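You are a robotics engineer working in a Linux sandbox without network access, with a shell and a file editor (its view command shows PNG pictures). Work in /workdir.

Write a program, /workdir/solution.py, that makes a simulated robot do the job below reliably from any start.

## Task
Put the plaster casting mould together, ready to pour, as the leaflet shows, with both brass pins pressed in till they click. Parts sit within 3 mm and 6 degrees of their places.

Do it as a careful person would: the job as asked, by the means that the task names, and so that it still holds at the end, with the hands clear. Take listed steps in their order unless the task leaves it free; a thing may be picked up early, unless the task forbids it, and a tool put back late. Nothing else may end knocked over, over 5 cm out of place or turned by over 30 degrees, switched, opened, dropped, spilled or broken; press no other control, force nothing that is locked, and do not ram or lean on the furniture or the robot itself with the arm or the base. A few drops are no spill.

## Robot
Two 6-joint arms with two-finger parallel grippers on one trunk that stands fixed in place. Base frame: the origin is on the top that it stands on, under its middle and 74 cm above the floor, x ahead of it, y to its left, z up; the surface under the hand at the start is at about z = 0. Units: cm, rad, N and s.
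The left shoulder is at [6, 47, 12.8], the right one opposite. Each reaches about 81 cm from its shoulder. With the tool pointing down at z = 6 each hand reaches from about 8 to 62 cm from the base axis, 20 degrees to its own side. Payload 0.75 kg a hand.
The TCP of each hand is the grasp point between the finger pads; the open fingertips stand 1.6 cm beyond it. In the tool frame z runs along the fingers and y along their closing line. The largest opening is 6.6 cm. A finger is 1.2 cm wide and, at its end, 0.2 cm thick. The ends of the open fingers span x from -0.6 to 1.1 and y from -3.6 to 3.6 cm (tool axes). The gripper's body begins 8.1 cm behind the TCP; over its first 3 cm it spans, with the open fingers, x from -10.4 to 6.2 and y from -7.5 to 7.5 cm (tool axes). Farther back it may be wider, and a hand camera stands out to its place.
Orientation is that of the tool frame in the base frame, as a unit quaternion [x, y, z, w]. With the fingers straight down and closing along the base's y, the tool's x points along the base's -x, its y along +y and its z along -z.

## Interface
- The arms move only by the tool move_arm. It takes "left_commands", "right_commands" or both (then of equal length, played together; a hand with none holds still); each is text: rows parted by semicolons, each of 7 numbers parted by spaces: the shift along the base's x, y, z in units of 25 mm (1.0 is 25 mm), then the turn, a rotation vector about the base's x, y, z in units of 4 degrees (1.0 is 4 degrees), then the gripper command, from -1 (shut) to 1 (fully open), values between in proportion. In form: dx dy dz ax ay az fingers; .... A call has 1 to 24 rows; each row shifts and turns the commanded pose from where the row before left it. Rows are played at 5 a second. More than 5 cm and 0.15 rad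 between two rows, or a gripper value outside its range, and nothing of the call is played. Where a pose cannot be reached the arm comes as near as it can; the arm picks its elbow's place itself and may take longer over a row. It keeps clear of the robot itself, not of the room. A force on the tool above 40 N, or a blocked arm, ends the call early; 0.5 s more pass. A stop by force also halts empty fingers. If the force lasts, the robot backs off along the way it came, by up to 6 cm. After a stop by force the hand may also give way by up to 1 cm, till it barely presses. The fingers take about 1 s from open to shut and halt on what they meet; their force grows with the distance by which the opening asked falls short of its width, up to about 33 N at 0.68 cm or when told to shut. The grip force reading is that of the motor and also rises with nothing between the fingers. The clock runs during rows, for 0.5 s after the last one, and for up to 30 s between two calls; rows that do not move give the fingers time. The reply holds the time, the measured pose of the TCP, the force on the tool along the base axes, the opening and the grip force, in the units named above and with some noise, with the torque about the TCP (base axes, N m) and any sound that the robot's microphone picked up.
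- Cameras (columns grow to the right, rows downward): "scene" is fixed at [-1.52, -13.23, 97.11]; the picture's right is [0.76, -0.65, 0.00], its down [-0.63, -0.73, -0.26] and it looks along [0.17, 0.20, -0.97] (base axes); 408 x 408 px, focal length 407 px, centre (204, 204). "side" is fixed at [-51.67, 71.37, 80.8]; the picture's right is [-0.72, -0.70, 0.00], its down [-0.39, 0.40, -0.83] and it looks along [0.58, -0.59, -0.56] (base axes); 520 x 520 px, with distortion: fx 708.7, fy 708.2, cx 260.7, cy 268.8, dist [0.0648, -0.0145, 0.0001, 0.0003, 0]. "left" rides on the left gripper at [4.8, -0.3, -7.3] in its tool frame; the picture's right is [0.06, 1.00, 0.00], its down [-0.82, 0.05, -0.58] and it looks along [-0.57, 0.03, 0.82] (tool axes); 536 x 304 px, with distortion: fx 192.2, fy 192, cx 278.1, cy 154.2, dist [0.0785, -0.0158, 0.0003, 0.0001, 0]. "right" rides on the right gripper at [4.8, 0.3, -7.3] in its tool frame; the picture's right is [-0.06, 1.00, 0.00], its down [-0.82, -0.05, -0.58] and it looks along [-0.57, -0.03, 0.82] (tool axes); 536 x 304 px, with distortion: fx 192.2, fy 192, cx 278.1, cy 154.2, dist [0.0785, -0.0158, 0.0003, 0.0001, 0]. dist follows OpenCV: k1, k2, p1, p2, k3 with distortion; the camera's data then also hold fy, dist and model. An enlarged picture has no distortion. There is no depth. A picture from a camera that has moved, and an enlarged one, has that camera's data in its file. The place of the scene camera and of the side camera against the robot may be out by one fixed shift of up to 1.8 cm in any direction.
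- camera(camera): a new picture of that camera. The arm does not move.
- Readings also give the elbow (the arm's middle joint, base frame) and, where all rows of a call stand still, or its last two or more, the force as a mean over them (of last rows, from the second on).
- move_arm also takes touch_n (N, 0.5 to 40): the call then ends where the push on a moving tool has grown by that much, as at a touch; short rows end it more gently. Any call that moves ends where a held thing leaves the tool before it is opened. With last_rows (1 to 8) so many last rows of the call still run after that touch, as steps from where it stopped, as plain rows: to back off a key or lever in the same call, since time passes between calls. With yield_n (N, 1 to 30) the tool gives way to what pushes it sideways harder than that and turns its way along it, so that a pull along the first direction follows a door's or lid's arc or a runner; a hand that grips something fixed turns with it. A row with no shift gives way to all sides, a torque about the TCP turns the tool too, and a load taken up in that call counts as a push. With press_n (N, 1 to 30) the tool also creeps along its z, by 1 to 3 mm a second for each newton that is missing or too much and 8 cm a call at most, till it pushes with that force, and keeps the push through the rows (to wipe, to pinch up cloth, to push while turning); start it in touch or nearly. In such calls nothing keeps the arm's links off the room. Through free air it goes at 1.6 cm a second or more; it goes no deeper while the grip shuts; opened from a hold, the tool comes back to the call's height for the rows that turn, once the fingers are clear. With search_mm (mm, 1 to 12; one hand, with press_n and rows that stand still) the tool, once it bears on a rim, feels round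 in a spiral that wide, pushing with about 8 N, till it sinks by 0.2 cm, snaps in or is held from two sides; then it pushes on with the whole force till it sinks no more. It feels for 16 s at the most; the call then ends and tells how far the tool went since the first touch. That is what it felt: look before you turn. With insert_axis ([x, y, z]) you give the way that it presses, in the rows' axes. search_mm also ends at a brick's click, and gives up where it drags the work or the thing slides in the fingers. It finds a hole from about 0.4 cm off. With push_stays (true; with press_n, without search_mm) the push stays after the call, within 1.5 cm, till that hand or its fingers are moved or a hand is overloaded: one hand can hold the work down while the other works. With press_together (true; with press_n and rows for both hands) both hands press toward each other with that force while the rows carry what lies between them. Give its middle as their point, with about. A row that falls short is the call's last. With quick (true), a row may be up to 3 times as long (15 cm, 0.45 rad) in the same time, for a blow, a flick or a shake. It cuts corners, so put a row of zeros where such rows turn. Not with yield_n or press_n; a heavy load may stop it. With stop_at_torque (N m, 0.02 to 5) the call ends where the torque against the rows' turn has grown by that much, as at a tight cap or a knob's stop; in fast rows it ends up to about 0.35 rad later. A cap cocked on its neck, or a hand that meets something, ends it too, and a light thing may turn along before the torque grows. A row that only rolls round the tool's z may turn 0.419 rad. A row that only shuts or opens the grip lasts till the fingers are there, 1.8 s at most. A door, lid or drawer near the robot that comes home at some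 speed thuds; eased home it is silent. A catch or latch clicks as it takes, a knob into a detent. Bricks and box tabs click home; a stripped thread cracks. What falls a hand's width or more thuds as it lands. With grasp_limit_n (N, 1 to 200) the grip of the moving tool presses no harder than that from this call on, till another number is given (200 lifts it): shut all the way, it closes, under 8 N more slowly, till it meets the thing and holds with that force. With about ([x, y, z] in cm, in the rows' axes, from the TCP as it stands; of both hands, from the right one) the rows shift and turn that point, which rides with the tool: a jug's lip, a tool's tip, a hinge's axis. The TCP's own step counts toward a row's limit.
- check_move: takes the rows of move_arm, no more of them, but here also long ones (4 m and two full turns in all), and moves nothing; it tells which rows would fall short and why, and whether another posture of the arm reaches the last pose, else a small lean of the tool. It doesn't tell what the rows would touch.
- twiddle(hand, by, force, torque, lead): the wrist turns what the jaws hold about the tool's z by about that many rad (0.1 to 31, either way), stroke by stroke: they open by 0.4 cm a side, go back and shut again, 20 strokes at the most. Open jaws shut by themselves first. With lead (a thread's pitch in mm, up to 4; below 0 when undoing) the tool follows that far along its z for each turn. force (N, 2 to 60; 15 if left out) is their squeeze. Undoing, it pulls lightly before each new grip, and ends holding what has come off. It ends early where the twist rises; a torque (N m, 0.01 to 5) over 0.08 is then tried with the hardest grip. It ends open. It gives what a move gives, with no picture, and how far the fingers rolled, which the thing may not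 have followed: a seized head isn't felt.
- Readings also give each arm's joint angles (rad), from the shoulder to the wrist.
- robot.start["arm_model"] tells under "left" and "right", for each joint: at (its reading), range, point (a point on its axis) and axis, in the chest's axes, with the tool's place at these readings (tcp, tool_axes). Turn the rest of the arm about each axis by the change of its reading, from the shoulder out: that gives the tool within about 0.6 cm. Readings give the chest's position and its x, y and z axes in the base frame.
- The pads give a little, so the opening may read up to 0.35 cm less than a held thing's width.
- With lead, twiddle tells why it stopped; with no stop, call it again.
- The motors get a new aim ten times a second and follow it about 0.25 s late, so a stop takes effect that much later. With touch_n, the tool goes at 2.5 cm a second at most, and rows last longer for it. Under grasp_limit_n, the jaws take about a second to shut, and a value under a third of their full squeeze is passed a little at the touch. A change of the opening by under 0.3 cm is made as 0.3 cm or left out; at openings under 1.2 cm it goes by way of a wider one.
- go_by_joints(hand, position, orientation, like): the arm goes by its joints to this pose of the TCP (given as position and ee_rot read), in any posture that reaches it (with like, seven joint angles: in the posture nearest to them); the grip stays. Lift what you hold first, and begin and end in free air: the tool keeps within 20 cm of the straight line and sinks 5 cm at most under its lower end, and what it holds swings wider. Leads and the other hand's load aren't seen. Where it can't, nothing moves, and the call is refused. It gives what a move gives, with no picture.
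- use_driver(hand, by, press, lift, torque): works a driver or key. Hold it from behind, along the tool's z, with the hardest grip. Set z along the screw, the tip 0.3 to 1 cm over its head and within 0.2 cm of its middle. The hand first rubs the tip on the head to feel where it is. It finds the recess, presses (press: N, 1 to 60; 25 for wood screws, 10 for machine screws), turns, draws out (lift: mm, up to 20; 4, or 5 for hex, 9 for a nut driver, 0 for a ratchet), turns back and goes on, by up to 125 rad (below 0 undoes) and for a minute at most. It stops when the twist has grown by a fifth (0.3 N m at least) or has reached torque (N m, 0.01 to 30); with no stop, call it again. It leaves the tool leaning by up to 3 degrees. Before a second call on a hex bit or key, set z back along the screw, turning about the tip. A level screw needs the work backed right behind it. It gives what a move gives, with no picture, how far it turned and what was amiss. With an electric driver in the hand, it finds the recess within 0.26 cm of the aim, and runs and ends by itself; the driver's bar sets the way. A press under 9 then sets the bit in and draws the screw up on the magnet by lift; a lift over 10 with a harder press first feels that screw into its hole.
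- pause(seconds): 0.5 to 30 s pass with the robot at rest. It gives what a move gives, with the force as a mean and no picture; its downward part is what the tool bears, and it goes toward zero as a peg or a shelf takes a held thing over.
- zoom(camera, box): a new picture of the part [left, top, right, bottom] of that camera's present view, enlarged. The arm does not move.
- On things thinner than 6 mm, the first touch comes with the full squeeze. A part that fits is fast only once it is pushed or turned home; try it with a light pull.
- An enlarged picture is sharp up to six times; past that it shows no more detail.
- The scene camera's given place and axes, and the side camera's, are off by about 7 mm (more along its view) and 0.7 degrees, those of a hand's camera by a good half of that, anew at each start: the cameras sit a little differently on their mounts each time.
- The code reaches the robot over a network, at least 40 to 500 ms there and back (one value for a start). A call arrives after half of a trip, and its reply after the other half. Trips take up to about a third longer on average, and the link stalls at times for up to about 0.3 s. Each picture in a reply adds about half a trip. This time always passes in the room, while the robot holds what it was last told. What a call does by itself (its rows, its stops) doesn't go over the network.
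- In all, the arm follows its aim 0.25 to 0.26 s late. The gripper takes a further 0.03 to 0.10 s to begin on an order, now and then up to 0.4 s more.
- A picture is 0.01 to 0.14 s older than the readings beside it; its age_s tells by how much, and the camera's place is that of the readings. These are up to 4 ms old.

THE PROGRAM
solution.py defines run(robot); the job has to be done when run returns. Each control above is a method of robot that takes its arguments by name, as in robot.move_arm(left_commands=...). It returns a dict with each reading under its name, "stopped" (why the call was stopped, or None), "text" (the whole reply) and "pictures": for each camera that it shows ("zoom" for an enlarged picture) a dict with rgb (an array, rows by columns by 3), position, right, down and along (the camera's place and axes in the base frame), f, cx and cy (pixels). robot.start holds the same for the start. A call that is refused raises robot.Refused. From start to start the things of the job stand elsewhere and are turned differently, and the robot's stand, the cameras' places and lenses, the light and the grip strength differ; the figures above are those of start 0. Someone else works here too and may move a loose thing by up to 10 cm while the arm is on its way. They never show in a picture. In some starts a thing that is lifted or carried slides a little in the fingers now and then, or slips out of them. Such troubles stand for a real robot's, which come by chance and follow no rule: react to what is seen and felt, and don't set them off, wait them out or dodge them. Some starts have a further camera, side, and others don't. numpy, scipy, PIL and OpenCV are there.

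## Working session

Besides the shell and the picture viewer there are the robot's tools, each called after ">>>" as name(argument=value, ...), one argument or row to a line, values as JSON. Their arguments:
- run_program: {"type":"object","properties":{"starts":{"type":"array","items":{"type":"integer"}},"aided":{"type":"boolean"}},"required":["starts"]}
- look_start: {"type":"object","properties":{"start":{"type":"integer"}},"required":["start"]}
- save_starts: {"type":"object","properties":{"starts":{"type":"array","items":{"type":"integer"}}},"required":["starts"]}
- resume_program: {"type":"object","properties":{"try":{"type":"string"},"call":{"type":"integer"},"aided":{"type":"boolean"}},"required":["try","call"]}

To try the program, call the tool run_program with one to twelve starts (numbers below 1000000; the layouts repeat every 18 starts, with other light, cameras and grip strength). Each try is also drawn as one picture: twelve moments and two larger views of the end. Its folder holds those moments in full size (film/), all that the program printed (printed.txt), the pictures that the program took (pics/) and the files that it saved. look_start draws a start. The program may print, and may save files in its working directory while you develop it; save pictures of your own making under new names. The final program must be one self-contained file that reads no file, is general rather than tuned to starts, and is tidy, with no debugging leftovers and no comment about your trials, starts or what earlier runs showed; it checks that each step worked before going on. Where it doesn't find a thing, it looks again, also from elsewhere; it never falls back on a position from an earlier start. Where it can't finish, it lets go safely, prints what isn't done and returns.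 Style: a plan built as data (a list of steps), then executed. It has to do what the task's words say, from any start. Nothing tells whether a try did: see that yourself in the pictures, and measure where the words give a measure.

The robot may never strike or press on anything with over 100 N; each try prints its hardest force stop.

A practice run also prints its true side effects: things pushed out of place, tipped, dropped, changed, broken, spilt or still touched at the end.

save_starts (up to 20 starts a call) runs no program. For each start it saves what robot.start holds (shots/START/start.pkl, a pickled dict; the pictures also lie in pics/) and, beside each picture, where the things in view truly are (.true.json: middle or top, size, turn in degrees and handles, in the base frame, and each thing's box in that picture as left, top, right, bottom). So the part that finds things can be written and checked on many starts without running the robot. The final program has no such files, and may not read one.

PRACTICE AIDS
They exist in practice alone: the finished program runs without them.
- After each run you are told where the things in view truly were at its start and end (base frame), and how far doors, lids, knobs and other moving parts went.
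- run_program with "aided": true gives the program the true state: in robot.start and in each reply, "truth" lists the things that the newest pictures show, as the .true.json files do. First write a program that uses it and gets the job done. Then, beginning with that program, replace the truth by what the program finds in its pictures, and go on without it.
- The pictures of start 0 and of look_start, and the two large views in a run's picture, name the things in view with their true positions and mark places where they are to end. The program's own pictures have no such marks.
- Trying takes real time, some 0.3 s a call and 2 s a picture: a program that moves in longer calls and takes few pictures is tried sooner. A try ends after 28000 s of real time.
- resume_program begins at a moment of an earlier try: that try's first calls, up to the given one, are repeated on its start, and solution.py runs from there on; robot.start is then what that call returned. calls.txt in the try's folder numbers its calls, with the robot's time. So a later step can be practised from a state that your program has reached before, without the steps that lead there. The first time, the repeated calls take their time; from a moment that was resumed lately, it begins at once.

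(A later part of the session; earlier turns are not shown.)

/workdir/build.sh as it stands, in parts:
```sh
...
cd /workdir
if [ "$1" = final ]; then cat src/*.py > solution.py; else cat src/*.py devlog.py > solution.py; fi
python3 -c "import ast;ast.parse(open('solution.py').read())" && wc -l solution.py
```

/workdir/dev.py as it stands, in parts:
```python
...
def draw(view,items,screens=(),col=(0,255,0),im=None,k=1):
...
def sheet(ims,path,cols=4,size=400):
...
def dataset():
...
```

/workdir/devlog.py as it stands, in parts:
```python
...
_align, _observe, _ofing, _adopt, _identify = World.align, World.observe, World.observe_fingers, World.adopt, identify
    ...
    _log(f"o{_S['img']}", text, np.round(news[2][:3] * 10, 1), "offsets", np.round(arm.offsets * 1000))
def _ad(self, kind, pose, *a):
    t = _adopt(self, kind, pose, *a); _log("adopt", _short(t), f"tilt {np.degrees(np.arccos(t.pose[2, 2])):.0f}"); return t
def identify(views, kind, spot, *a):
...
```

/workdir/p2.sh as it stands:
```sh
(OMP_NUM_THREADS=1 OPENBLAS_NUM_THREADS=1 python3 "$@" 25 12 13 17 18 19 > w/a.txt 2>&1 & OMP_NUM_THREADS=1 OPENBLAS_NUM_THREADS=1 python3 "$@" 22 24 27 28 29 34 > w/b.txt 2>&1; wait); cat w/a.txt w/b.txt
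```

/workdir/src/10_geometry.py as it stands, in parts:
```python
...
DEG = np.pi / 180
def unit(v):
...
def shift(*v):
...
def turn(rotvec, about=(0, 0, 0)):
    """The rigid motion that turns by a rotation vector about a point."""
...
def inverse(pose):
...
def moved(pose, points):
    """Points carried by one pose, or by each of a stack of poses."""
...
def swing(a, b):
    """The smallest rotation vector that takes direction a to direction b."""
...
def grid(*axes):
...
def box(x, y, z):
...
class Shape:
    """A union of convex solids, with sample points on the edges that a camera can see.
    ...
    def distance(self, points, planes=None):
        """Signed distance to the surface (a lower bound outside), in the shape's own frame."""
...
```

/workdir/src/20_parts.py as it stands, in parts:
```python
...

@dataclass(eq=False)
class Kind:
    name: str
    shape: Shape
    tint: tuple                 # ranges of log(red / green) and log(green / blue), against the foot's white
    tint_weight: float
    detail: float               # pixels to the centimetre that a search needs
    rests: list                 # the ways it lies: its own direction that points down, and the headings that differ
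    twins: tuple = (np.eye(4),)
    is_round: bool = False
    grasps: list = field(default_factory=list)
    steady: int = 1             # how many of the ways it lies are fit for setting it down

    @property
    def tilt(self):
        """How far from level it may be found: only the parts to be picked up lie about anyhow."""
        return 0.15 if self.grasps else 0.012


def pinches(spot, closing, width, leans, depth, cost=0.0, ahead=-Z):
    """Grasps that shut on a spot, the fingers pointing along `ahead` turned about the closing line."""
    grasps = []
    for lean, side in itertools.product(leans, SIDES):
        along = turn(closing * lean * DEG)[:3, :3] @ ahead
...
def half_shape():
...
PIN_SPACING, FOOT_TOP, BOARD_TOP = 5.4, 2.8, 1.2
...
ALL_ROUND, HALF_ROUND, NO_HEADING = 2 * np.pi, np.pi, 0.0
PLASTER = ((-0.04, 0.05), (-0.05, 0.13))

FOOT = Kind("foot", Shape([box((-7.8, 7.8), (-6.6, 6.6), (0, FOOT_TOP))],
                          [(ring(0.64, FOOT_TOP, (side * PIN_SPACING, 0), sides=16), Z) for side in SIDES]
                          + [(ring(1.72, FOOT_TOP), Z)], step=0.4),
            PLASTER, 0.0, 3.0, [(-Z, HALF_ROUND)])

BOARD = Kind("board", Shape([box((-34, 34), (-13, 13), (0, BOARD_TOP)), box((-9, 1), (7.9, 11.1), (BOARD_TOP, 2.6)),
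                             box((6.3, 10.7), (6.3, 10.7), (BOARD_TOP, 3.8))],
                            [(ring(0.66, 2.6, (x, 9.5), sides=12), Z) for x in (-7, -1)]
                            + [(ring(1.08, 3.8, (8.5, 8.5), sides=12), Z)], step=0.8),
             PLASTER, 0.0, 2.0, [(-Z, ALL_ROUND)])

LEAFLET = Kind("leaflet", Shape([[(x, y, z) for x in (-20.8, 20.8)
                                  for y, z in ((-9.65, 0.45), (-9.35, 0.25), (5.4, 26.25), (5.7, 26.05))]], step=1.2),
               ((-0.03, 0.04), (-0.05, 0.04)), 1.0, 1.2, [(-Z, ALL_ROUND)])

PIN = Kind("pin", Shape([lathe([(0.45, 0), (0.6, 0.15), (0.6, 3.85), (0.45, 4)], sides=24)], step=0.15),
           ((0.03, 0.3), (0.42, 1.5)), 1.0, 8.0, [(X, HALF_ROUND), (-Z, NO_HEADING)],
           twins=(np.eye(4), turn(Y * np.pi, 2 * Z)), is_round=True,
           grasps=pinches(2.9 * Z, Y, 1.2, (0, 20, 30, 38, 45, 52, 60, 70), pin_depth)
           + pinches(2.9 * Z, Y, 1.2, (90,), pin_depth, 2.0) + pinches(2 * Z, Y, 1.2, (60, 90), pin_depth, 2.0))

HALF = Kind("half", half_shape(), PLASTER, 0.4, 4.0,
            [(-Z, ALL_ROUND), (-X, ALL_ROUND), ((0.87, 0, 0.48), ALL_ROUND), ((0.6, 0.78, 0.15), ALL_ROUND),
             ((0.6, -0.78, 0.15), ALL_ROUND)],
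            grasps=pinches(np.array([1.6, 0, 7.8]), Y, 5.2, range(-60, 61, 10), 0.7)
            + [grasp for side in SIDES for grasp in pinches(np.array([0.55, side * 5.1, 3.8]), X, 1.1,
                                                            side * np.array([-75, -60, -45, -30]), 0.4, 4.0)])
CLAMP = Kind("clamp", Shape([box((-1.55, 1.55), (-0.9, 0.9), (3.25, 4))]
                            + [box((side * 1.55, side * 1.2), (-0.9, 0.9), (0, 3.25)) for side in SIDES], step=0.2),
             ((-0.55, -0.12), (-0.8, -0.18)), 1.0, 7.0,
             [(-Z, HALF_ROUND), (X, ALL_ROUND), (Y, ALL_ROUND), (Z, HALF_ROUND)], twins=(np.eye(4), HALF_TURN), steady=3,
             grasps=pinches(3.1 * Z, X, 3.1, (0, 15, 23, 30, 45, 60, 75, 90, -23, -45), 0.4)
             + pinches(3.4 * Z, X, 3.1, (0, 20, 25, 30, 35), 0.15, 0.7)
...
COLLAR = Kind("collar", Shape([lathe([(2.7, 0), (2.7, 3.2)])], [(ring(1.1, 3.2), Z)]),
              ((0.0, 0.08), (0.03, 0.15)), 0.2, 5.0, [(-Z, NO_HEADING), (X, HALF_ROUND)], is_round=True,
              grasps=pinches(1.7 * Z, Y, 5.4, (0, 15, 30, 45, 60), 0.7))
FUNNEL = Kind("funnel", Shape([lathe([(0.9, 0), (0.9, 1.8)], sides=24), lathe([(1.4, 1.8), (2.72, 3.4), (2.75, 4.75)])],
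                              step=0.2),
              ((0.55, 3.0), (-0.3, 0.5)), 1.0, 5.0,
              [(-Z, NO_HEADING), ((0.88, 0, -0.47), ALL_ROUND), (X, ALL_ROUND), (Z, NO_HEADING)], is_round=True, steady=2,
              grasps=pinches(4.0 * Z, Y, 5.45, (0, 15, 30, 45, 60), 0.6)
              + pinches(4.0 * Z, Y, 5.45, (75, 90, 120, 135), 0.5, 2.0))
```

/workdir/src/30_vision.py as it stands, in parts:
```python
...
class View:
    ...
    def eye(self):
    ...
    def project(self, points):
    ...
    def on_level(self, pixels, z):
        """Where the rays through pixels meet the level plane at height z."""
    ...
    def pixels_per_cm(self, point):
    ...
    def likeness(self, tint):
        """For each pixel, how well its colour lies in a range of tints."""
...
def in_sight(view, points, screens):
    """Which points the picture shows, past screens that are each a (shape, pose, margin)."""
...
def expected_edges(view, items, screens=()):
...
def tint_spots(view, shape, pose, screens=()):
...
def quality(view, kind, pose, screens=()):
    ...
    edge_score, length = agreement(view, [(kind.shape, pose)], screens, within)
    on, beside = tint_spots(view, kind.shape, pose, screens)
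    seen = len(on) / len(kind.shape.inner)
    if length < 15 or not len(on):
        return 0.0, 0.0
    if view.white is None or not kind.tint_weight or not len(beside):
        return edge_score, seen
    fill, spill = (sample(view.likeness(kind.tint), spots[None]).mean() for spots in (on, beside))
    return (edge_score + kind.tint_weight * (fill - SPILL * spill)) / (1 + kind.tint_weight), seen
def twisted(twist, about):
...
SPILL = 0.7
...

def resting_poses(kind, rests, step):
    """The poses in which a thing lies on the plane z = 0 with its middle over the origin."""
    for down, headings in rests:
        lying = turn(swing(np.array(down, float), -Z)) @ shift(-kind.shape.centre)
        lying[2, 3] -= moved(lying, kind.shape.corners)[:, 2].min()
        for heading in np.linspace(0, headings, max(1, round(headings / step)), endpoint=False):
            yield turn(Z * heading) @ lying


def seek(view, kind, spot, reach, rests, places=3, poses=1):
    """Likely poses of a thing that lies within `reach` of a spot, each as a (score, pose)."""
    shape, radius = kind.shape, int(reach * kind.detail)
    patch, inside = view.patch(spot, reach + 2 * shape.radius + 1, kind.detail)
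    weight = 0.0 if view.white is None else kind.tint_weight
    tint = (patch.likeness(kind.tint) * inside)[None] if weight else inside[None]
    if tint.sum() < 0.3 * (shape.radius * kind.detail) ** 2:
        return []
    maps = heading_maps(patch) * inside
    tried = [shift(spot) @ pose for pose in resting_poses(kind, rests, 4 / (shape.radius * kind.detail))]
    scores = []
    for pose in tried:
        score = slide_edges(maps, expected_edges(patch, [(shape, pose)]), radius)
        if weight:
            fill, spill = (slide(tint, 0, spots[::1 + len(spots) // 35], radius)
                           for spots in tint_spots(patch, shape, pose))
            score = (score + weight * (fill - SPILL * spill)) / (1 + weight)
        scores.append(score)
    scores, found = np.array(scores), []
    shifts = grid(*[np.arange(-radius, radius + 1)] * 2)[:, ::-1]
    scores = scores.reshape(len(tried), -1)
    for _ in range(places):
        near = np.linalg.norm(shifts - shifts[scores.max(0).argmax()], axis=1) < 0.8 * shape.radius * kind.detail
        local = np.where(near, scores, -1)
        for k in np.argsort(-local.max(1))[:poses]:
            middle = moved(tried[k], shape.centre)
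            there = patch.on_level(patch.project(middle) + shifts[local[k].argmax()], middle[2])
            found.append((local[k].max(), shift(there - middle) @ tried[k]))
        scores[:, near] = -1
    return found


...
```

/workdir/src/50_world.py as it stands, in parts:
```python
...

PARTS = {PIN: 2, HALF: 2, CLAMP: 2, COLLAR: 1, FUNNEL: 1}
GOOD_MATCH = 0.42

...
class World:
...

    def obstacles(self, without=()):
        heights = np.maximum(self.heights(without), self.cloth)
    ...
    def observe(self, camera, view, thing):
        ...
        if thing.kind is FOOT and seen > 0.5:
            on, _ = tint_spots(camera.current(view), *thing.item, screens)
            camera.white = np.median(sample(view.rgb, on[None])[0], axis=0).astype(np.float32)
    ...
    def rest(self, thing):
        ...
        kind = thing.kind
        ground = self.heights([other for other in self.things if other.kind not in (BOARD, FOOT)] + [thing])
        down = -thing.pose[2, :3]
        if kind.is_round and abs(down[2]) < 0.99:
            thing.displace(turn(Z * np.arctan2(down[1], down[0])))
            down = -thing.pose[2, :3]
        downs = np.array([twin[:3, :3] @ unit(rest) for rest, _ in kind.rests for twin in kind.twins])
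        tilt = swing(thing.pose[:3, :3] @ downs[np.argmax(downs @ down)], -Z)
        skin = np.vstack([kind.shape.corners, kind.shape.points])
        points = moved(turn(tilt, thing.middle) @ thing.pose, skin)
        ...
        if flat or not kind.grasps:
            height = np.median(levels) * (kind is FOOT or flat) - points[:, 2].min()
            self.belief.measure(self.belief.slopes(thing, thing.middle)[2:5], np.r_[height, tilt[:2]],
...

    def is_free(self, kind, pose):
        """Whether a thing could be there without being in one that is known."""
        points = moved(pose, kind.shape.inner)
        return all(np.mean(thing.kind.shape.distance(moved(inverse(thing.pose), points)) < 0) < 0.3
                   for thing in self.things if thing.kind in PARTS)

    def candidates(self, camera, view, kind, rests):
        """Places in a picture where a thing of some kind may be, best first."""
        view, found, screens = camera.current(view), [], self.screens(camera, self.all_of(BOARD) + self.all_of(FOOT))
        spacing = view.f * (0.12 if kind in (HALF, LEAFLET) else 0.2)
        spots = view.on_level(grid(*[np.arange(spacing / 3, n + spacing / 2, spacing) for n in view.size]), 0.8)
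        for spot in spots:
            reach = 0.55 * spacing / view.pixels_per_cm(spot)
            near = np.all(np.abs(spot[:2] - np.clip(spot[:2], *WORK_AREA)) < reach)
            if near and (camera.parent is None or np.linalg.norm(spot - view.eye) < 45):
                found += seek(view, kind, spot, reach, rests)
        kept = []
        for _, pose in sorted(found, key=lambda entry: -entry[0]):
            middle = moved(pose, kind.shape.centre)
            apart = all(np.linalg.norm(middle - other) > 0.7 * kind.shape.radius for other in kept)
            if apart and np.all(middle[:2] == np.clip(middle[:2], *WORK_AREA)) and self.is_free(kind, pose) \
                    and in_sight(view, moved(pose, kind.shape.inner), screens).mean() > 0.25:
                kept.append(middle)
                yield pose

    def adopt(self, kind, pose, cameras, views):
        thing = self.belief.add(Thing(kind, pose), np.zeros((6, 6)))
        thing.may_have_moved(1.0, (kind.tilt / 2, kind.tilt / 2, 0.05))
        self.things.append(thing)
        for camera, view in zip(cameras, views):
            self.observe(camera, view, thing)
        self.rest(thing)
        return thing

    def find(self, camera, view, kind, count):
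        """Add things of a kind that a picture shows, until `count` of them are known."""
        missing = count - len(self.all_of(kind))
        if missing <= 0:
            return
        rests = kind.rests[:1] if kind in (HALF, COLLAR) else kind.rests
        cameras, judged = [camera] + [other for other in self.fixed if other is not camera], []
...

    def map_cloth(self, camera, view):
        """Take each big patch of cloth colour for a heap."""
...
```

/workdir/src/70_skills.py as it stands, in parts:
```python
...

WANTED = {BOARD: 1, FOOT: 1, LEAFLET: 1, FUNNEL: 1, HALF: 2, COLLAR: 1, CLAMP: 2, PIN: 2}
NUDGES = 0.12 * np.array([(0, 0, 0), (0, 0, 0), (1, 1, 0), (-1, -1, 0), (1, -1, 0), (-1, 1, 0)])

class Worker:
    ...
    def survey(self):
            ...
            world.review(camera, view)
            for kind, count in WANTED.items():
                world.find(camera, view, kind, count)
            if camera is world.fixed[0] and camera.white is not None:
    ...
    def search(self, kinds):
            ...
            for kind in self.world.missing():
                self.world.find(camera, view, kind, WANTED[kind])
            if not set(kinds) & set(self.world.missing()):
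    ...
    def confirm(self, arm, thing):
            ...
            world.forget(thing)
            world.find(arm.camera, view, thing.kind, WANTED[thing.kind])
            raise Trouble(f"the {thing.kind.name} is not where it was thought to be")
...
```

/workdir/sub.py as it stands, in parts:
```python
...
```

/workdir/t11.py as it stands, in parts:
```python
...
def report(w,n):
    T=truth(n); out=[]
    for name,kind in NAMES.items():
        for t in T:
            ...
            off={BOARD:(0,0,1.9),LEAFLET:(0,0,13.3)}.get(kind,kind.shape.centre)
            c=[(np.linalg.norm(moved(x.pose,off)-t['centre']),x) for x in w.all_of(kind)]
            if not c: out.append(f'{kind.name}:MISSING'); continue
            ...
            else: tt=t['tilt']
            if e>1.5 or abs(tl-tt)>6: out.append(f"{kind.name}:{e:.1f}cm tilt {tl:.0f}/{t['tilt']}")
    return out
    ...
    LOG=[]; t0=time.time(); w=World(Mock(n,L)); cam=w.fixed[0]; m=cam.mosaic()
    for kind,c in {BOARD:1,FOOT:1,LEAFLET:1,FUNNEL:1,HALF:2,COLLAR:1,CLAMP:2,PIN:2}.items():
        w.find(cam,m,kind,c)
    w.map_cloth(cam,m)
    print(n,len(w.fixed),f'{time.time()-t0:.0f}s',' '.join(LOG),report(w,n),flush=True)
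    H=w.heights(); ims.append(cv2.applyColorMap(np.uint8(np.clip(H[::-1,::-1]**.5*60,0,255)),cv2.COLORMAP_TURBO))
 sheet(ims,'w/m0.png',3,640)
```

View /workdir/w/m0.png

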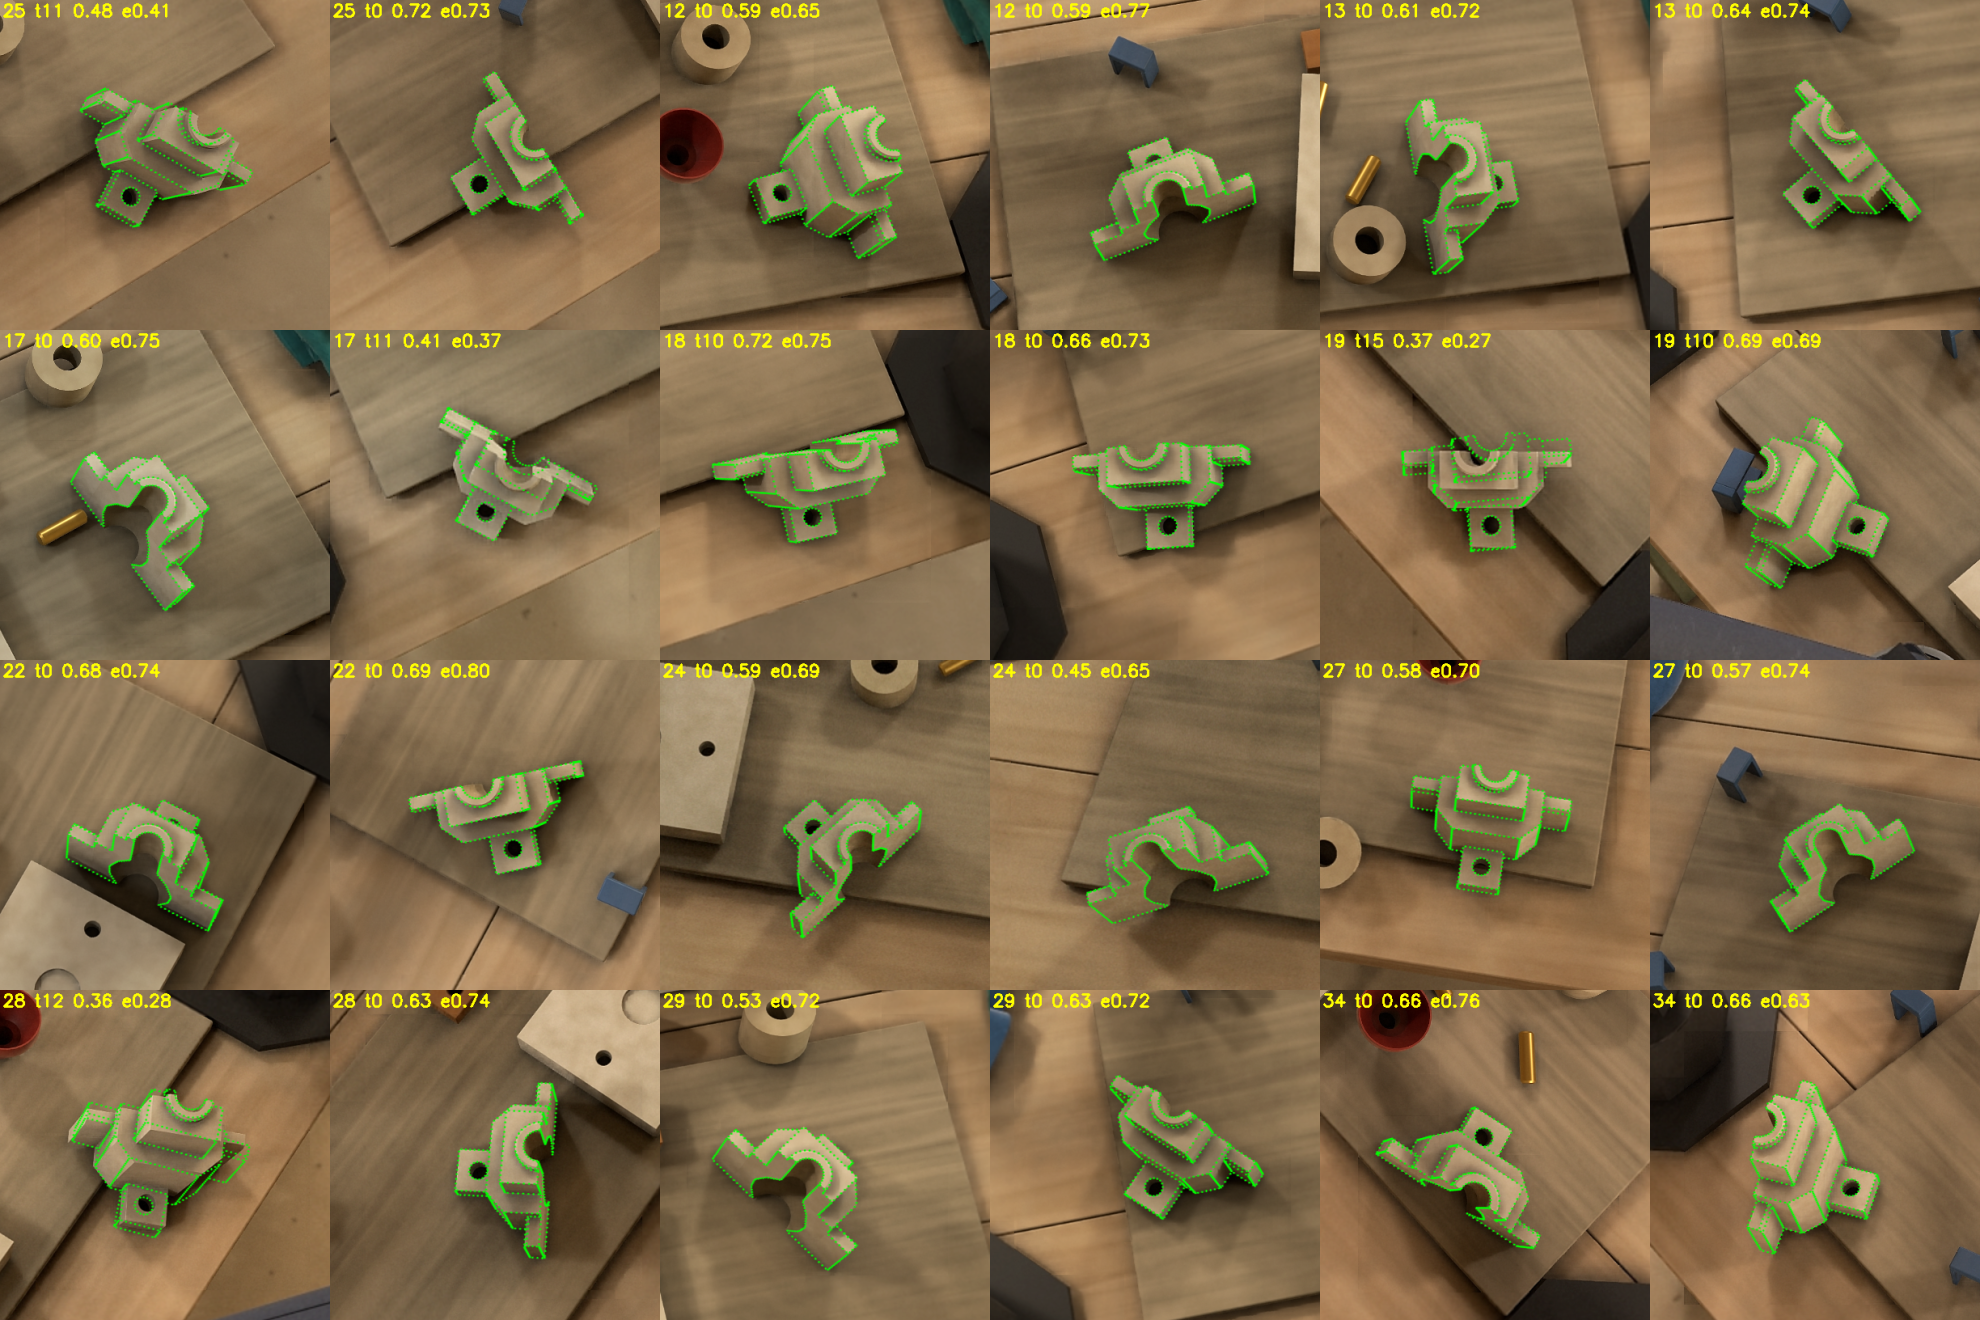

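```bash
cd /workdir; python3 - <<'E'
from sub import *
between('30_','def resting_poses',None,'''def resting_poses(kind, rests, step):
    """The poses in which a thing lies on the plane z = 0 with its middle over the origin."""
    for down, headings in rests:
        lying = turn(swing(np.array(down, float), -Z)) @ shift(-kind.shape.centre)
        lying[2, 3] -= moved(lying, kind.shape.corners)[:, 2].min()
        for heading in np.linspace(0, headings, max(1, round(headings / step)), endpoint=False):
            yield turn(Z * heading) @ lying


def seek(view, kind, tried, reach, places=1, poses=1):
    """Slide a thing in each of some poses over a picture, by up to `reach`. Gives the best, each as (score, pose)."""
    shape, radius = kind.shape, int(reach * kind.detail)
    patch, inside = view.patch(moved(tried[0], shape.centre), reach + 1.5 * shape.radius + 1, kind.detail)
    weight = 0.0 if view.white is None else kind.tint_weight
    tint = (patch.likeness(kind.tint) * inside)[None] if weight else inside[None]
    if tint.sum() < 0.3 * (kind.tinted.radius * kind.detail) ** 2 * (kind in PARTS) + 1:
        return []
    maps, scores = heading_maps(patch) * inside, []
    for pose in tried:
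        score = slide_edges(maps, expected_edges(patch, [(shape, pose)]), radius)
        if weight:
            fill, spill = (slide(tint, 0, spots[::1 + len(spots) // 35], radius)
                           for spots in tint_spots(patch, kind.tinted, pose))
            score = (score + weight * (fill - SPILL * spill)) / (1 + weight)
        scores.append(score.ravel())
    scores, found = np.array(scores), []
    shifts = grid(*[np.arange(-radius, radius + 1)] * 2)[:, ::-1]
    for _ in range(places):
        near = np.linalg.norm(shifts - shifts[scores.max(0).argmax()], axis=1) < 0.8 * shape.radius * kind.detail
        local = np.where(near, scores, -1)
        for k in np.argsort(-local.max(1))[:poses]:
            middle = moved(tried[k], shape.centre)
            there = patch.on_level(patch.project(middle) + shifts[local[k].argmax()], middle[2])
            found.append((local[k].max(), shift(there - middle) @ tried[k]))
        scores[:, near] = -1
    return found


def ways_to_lie(kind, rests, spot):
    return [shift(spot) @ pose for pose in resting_poses(kind, rests, 4 / (kind.shape.radius * kind.detail))]


def identify(view, kind, spot, rests, screens):
    """The pose of a thing that lies near a spot as the picture bears it out best, with its quality."""
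    reach, best = 1 + 0.2 * kind.shape.radius, (0.0, None)
    guesses = [pose for _, pose in seek(view, kind, ways_to_lie(kind, rests, spot), reach, poses=5)]
    if guesses and kind in PARTS:
        leans = [turn(Z * heading) @ turn(X * lean) @ turn(Z * (twist - heading)) for heading, lean, twist in
                 grid(np.arange(0, 360, 45), np.array([8, 15]) * (2 if kind is PIN else 1), (-6, 0, 6)) * DEG]
        tried = [shift(middle) @ lean @ shift(-middle) @ pose
                 for pose in guesses[:2] for middle in [moved(pose, kind.shape.centre)] for lean in leans]
        guesses += [pose for _, pose in seek(view, kind, tried, reach, poses=4)]
    for pose in guesses:
        about, doubt = moved(pose, kind.shape.centre), spread(0.7, (kind.tilt, kind.tilt, 0.1))
        twist, _ = fit([view], [(kind.shape, pose)], doubt, about, screens, reach=8)
        pose = twisted(twist, about) @ pose
        score, seen = quality(view, kind, pose, screens)
        score = score * min(seen / 0.35, 1) - 0.1 * np.linalg.norm(levelling(kind, pose))
        best = max(best, (score, pose), key=lambda entry: entry[0])
    return best


def levelling(kind, pose):
    """The turn that would lay a thing flat in the nearest of its ways to lie."""
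    down = -pose[2, :3]
    downs = np.array([twin[:3, :3] @ unit(rest) for rest, _ in kind.rests for twin in kind.twins])
    if kind.is_round:
        downs = downs[:, :1] * unit(down * (1, 1, 0)) + downs * Z
    return swing(pose[:3, :3] @ downs[np.argmax(downs @ down)], -Z)
''')
sub('30_','''    on, beside = tint_spots(view, kind.shape, pose, screens)
    seen = len(on) / len(kind.shape.inner)
    if length < 15 or not len(on):
        return 0.0, 0.0
    if view.white is None or not kind.tint_weight or not len(beside):
        return edge_score, seen
''','''    seen = in_sight(view, moved(pose, kind.shape.inner), screens).mean()
    if length < 15 or not seen:
        return 0.0, 0.0
    on, beside = tint_spots(view, kind.tinted, pose, screens)
    if view.white is None or not kind.tint_weight or not len(on) or not len(beside):
        return edge_score, seen
''')
between('20_','@dataclass(eq=False)\nclass Kind','def pinches','''@dataclass(eq=False)
class Kind:
    name: str
    shape: Shape
    detail: float               # pixels to the centimetre that a search needs
    rests: list                 # the ways it lies: its own direction that points down, and the headings that differ
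    tint: tuple = None          # ranges of log(red / green) and log(green / blue), against the foot's white
    tinted: Shape = None        # what has that tint, if not all of it
    twins: tuple = (np.eye(4),)
    is_round: bool = False
    grasps: list = field(default_factory=list)
    steady: int = 1             # how many of the ways it lies are fit for setting it down

    def __post_init__(self):
        self.tinted, self.tint_weight = self.tinted or self.shape, 1.0 if self.tint else 0.0

    @property
    def tilt(self):
        """How far from level it may be found: only the parts to be picked up lie about anyhow."""
        return 0.1 if self.grasps else 0.012


''')
s=open('/workdir/src/20_parts.py').read()
s=s.replace('''PLASTER = ((-0.04, 0.05), (-0.05, 0.13))
''','''HOLDERS = [box((-9, 1), (7.9, 11.1), (BOARD_TOP, 2.6)), box((6.3, 10.7), (6.3, 10.7), (BOARD_TOP, 3.8))]
''')
s=s.replace("PLASTER, 0.0, 3.0, [(-Z, HALF_ROUND)])","3.0, [(-Z, HALF_ROUND)])")
s=s.replace('''(0, BOARD_TOP)), box((-9, 1), (7.9, 11.1), (BOARD_TOP, 2.6)),
                             box((6.3, 10.7), (6.3, 10.7), (BOARD_TOP, 3.8))],''','''(0, BOARD_TOP)), *HOLDERS],''')
s=s.replace("PLASTER, 0.0, 2.0, [(-Z, ALL_ROUND)])","2.0, [(-Z, ALL_ROUND)], tint=((0.24, 0.55), (0.28, 0.65)), tinted=Shape(HOLDERS, step=5))")
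s=s.replace("((-0.03, 0.04), (-0.05, 0.04)), 1.0, 1.2, [(-Z, ALL_ROUND)])","1.2, [(-Z, ALL_ROUND)], tint=((-0.03, 0.04), (-0.05, 0.04)))")
s=s.replace("((0.03, 0.3), (0.42, 1.5)), 1.0, 8.0, [(X, HALF_ROUND), (-Z, NO_HEADING)],","8.0, [(X, HALF_ROUND), (-Z, NO_HEADING)], tint=((0.03, 0.3), (0.42, 1.5)),")
s=s.replace("half_shape(), PLASTER, 0.4, 4.0,","half_shape(), 4.0,")
s=s.replace('''((-0.55, -0.12), (-0.8, -0.18)), 1.0, 7.0,
             [(-Z, HALF_ROUND), (X, ALL_ROUND), (Y, ALL_ROUND), (Z, HALF_ROUND)], twins''','''7.0, [(-Z, HALF_ROUND), (X, ALL_ROUND), (Y, ALL_ROUND), (Z, HALF_ROUND)],
             tint=((-0.55, -0.12), (-0.8, -0.18)), twins''')
s=s.replace("((0.0, 0.08), (0.03, 0.15)), 0.2, 5.0, [","5.0, [")
s=s.replace('''((0.55, 3.0), (-0.3, 0.5)), 1.0, 5.0,
              [(-Z, NO_HEADING), ((0.88, 0, -0.47), ALL_ROUND), (X, ALL_ROUND), (Z, NO_HEADING)], is_round''','''5.0, [(-Z, NO_HEADING), ((0.88, 0, -0.47), ALL_ROUND), (X, ALL_ROUND), (Z, NO_HEADING)],
              tint=((0.55, 3.0), (-0.3, 0.5)), is_round''')
s+='''
PARTS = (FUNNEL, HALF, COLLAR, CLAMP, PIN)
WANTED = {FOOT: 1, BOARD: 1, LEAFLET: 1, FUNNEL: 1, HALF: 2, COLLAR: 1, CLAMP: 2, PIN: 2}
'''
open('/workdir/src/20_parts.py','w').write(s)
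sub('50_','PARTS = {PIN: 2, HALF: 2, CLAMP: 2, COLLAR: 1, FUNNEL: 1}\n','')
sub('70_','WANTED = {BOARD: 1, FOOT: 1, LEAFLET: 1, FUNNEL: 1, HALF: 2, COLLAR: 1, CLAMP: 2, PIN: 2}\n','')
sub('50_','''        ground = self.heights([other for other in self.things if other.kind not in (BOARD, FOOT)] + [thing])
        down = -thing.pose[2, :3]
        if kind.is_round and abs(down[2]) < 0.99:
            thing.displace(turn(Z * np.arctan2(down[1], down[0])))
            down = -thing.pose[2, :3]
        downs = np.array([twin[:3, :3] @ unit(rest) for rest, _ in kind.rests for twin in kind.twins])
        tilt = swing(thing.pose[:3, :3] @ downs[np.argmax(downs @ down)], -Z)
''','''        ground = self.ground()
        down = -thing.pose[2, :3]
        if kind.is_round and abs(down[2]) < 0.99:
            thing.displace(turn(Z * np.arctan2(down[1], down[0])))
        tilt = levelling(kind, thing.pose)
''')
sub('50_','''            height = np.median(levels) * (kind is FOOT or flat) - points[:, 2].min()''','''            height = {FOOT: BOARD_TOP, BOARD: 0, LEAFLET: 0.25}.get(kind, np.median(levels)) - points[:, 2].min()''')
sub('50_','''    def obstacles(self''','''    def ground(self):
        return self.heights([thing for thing in self.things if thing.kind not in (BOARD, FOOT)])

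    def obstacles(self''')
between('50_','    def is_free(self','    def map_cloth','''    def is_free(self, kind, pose):
        """Whether a thing could be there without being in something that is known."""
        points = moved(pose, kind.shape.inner)
        solids = [(LEAFLET_STAND, thing.pose) if thing.kind is LEAFLET else thing.item
                  for thing in self.things if thing.kind is not BOARD] + self.fixtures()
        return all(np.mean(shape.distance(moved(inverse(at), points)) < 0) < 0.25 for shape, at in solids)

    def candidates(self, camera, view, kind, rests):
        """Places in a picture where a thing of some kind may lie, best first."""
        found, kept, screens = [], [], self.screens(camera, self.all_of(BOARD) + self.all_of(FOOT))
        spacing = view.f * (0.12 if kind in (HALF, LEAFLET) else 0.2)
        for spot in view.on_level(grid(*[np.arange(spacing / 3, n + spacing / 2, spacing) for n in view.size]), 0.8):
            reach = 0.55 * spacing / view.pixels_per_cm(spot)
            near = np.all(np.abs(spot[:2] - np.clip(spot[:2], *WORK_AREA)) < reach)
            if near and (camera.parent is None or np.linalg.norm(spot - view.eye) < 45):
                found += seek(view, kind, ways_to_lie(kind, rests, spot), reach, places=3)
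        for _, pose in sorted(found, key=lambda entry: -entry[0]):
            middle = moved(pose, kind.shape.centre)
            apart = all(np.linalg.norm(middle - other) > 0.7 * kind.shape.radius for other in kept)
            if apart and np.all(middle[:2] == np.clip(middle[:2], *WORK_AREA)) and self.is_free(kind, pose) \\
                    and in_sight(view, moved(pose, kind.shape.inner), screens).mean() > 0.25:
                kept.append(middle)
                yield middle * (1, 1, 0) + 0.8 * Z

    def adopt(self, camera, view, kind, pose):
        thing = self.belief.add(Thing(kind, pose), np.zeros((6, 6)))
        thing.may_have_moved(1.0, (kind.tilt / 2, kind.tilt / 2, 0.05))
        self.things.append(thing)
        self.observe(camera, view, thing)
        self.rest(thing)
        return thing

    def find(self, camera, view, kind):
        """Add the things of a kind that are missing, as far as a picture shows them."""
        missing, judged = WANTED[kind] - len(self.all_of(kind)), []
        if missing <= 0:
            return
        view, screens = camera.current(view), self.screens(camera, self.all_of(BOARD) + self.all_of(FOOT))
        rests = kind.rests[:1] if kind in (HALF, COLLAR) else kind.rests
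        for spot in itertools.islice(self.candidates(camera, view, kind, rests), missing + 4):
            judged.append(identify(view, kind, spot, rests, screens))
            if sum(score > 0.7 for score, _ in judged) >= missing:
                break
        for score, pose in sorted(judged, key=lambda entry: -entry[0]):
            if score > 0.5 and kind in self.missing() and self.is_free(kind, pose):
                self.adopt(camera, view, kind, pose)

''')
sub('70_','''            for kind, count in WANTED.items():
                world.find(camera, view, kind, count)''','''            for kind in world.missing():
                world.find(camera, view, kind)''')
sub('70_','find(camera, view, kind, WANTED[kind])','find(camera, view, kind)')
sub('70_','find(arm.camera, view, thing.kind, WANTED[thing.kind])','find(arm.camera, view, thing.kind)')
sub('50_','tint_spots(camera.current(view), *thing.item, screens)','tint_spots(camera.current(view), *thing.item, screens)')
sub('t11.py','''    for kind,c in {BOARD:1,FOOT:1,LEAFLET:1,FUNNEL:1,HALF:2,COLLAR:1,CLAMP:2,PIN:2}.items():
        w.find(cam,m,kind,c)''','''    for kind in WANTED: w.find(cam,m,kind)''')
sub('t11.py','''    T=truth(n); out=[]
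''','''    T=truth(n); out=[]; o=np.array([t for t in T if t['name']=='mould foot'][0]['centre'])-w.foot.middle; o[2]=0
''')
sub('t11.py',"moved(x.pose,off)-t['centre']","moved(x.pose,off)+o-t['centre']")
sub('t11.py',"if e>1.5 or","if e>1.0 or")
sub('t11.py',"    H=w.heights(); ims.append(cv2.applyColorMap(np.uint8(np.clip(H[::-1,::-1]**.5*60,0,255)),cv2.COLORMAP_TURBO))\n sheet(ims,'w/m0.png',3,640)",
"""    cv2.imwrite(f'w/det{n}.png',draw(cam.current(m),[t.item for t in w.things]))
    o=np.array([t for t in truth(n) if t['name']=='mould foot'][0]['centre'])-w.foot.middle; o[2]=0
    pickle.dump(([(t.kind.name,shift(o)@t.pose) for t in w.things],w.cloth,w.arms[0].robot.start),open(f'w/world{n}.pkl','wb'))""")
sub('devlog.py','''def _ad(self, kind, pose, *a):
    t = _adopt(self, kind, pose, *a)''','''def _ad(self, *a):
    t = _adopt(self, *a)''')
E
sh p2.sh t11.py noside
```

```text
25 1 20s fo74 bo72 le55 le60 le32 le27 le22 fu94 ha68 ha24 ha27 ha27 ha27 ha26 co80 cl81 cl83 pi83 pi49 pi53 pi51 pi52 pi49 ['half:42.7cm tilt 1/11', 'clamp:0.5cm tilt 13/0', 'pin:4.9cm tilt 90/0']
12 1 22s fo89 bo71 le77 fu88 ha63 ha53 ha35 ha32 ha28 ha15 co83 cl83 cl78 pi79 pi66 pi56 pi45 pi79 ['funnel:0.4cm tilt 6/0']
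13 1 18s fo85 bo72 le32 le60 le31 le27 le24 fu72 ha61 ha59 ha23 ha26 ha21 ha27 co81 cl92 cl83 pi75 pi68 pi75 ['collar:0.5cm tilt 12/0']
17 1 18s fo80 bo77 le37 le59 le30 le20 le47 fu77 ha65 ha24 ha29 ha22 ha24 ha24 co68 co36 co19 co19 co17 cl83 cl82 pi81 pi77 ['half:51.5cm tilt 1/11', 'clamp:0.6cm tilt 14/0']
18 1 20s fo85 bo69 bo16 bo13 bo10 bo8 le80 fu78 ha60 ha30 ha19 ha58 ha26 ha25 co69 co38 co30 co32 co16 cl75 cl79 pi82 pi75 []
19 1 22s fo85 bo60 bo29 bo21 bo25 bo8 le77 fu87 ha27 ha29 ha12 ha21 ha70 ha25 co86 cl76 cl61 cl48 cl58 cl45 cl58 pi67 pi67 pi57 pi57 pi57 pi56 ['half:42.0cm tilt 14/10', 'funnel:0.3cm tilt 6/0']
22 1 20s fo89 bo57 bo18 bo17 bo17 bo13 le78 fu88 ha65 ha25 ha62 ha35 ha34 ha28 co66 co15 co19 co30 co17 cl88 cl79 pi79 pi82 ['funnel:0.4cm tilt 7/0', 'clamp:0.3cm tilt 8/0']
24 1 28s fo82 bo62 bo20 bo20 bo28 bo22 le66 le27 le38 le35 le33 fu89 ha18 ha63 ha33 ha59 ha21 ha19 co79 cl86 cl74 pi76 pi55 pi39 pi40 pi51 pi46 ['pin:30.0cm tilt 90/90']
27 1 28s fo77 bo67 bo20 bo16 bo8 bo15 le67 le30 le35 le38 le31 fu90 ha69 ha34 ha60 ha34 ha20 ha27 co77 cl76 cl84 pi76 pi76 ['funnel:0.4cm tilt 18/0', 'pin:1.0cm tilt 88/90']
28 1 21s fo77 bo73 le50 le72 fu91 ha60 ha15 ha21 ha23 ha19 ha25 co59 co30 co36 co25 co25 cl88 cl76 pi79 pi61 pi49 pi56 pi43 pi49 ['half:38.1cm tilt 1/12', 'clamp:0.6cm tilt 90/108', 'clamp:0.6cm tilt 18/0', 'pin:1.9cm tilt 90/90']
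29 1 19s fo73 bo75 le73 fu81 ha55 ha18 ha22 ha19 ha33 ha24 co24 co79 cl86 cl79 pi82 pi71 ['half:51.3cm tilt 1/0', 'clamp:0.8cm tilt 21/0']
34 1 20s fo78 bo71 le49 le27 le61 le37 le27 fu86 ha66 ha52 ha25 ha24 ha22 ha22 co81 cl78 cl78 pi79 pi72 ['leaflet:1.9cm tilt 0/0', 'funnel:0.9cm tilt 16/0']
```

```bash
cd /workdir; cat > t14.py <<'E'
from t11 import *
import t11,dev
t11.NOSIDE=True
ims=[]
_s=dev.seek
for d,L in dataset():
    n=int(d.split('start')[1])
    if n not in (25,17,19,28,29,12): continue
    t11.LOG=[]; w=World(Mock(n,L)); cam=w.fixed[0]; m=cam.mosaic()
    for k in (FOOT,BOARD,LEAFLET): w.find(cam,m,k)
    F=[]
    def sk(*a,**k):
        r=_s(*a,**k); F.extend(r); return r
    dev.seek=sk; C=list(itertools.islice(w.candidates(cam,cam.current(m),HALF,HALF.rests[:1]),14)); dev.seek=_s
    im=draw(m,[])
    for i,c in enumerate(C):
        s,P=max([f for f in F if np.linalg.norm(moved(f[1],HALF.shape.centre)[:2]-c[:2])<.01],key=lambda f:f[0])
        draw(m,[(HALF.shape,P)],im=im); cv2.putText(im,f'{i}:{s*100:.0f}',tuple(m.project(c).astype(int)),0,.9,(0,0,255),2)
    ims.append(im)
sheet(ims,'w/m0.png',3,660)
E
python3 t14.py
```

```text
(no output)
```

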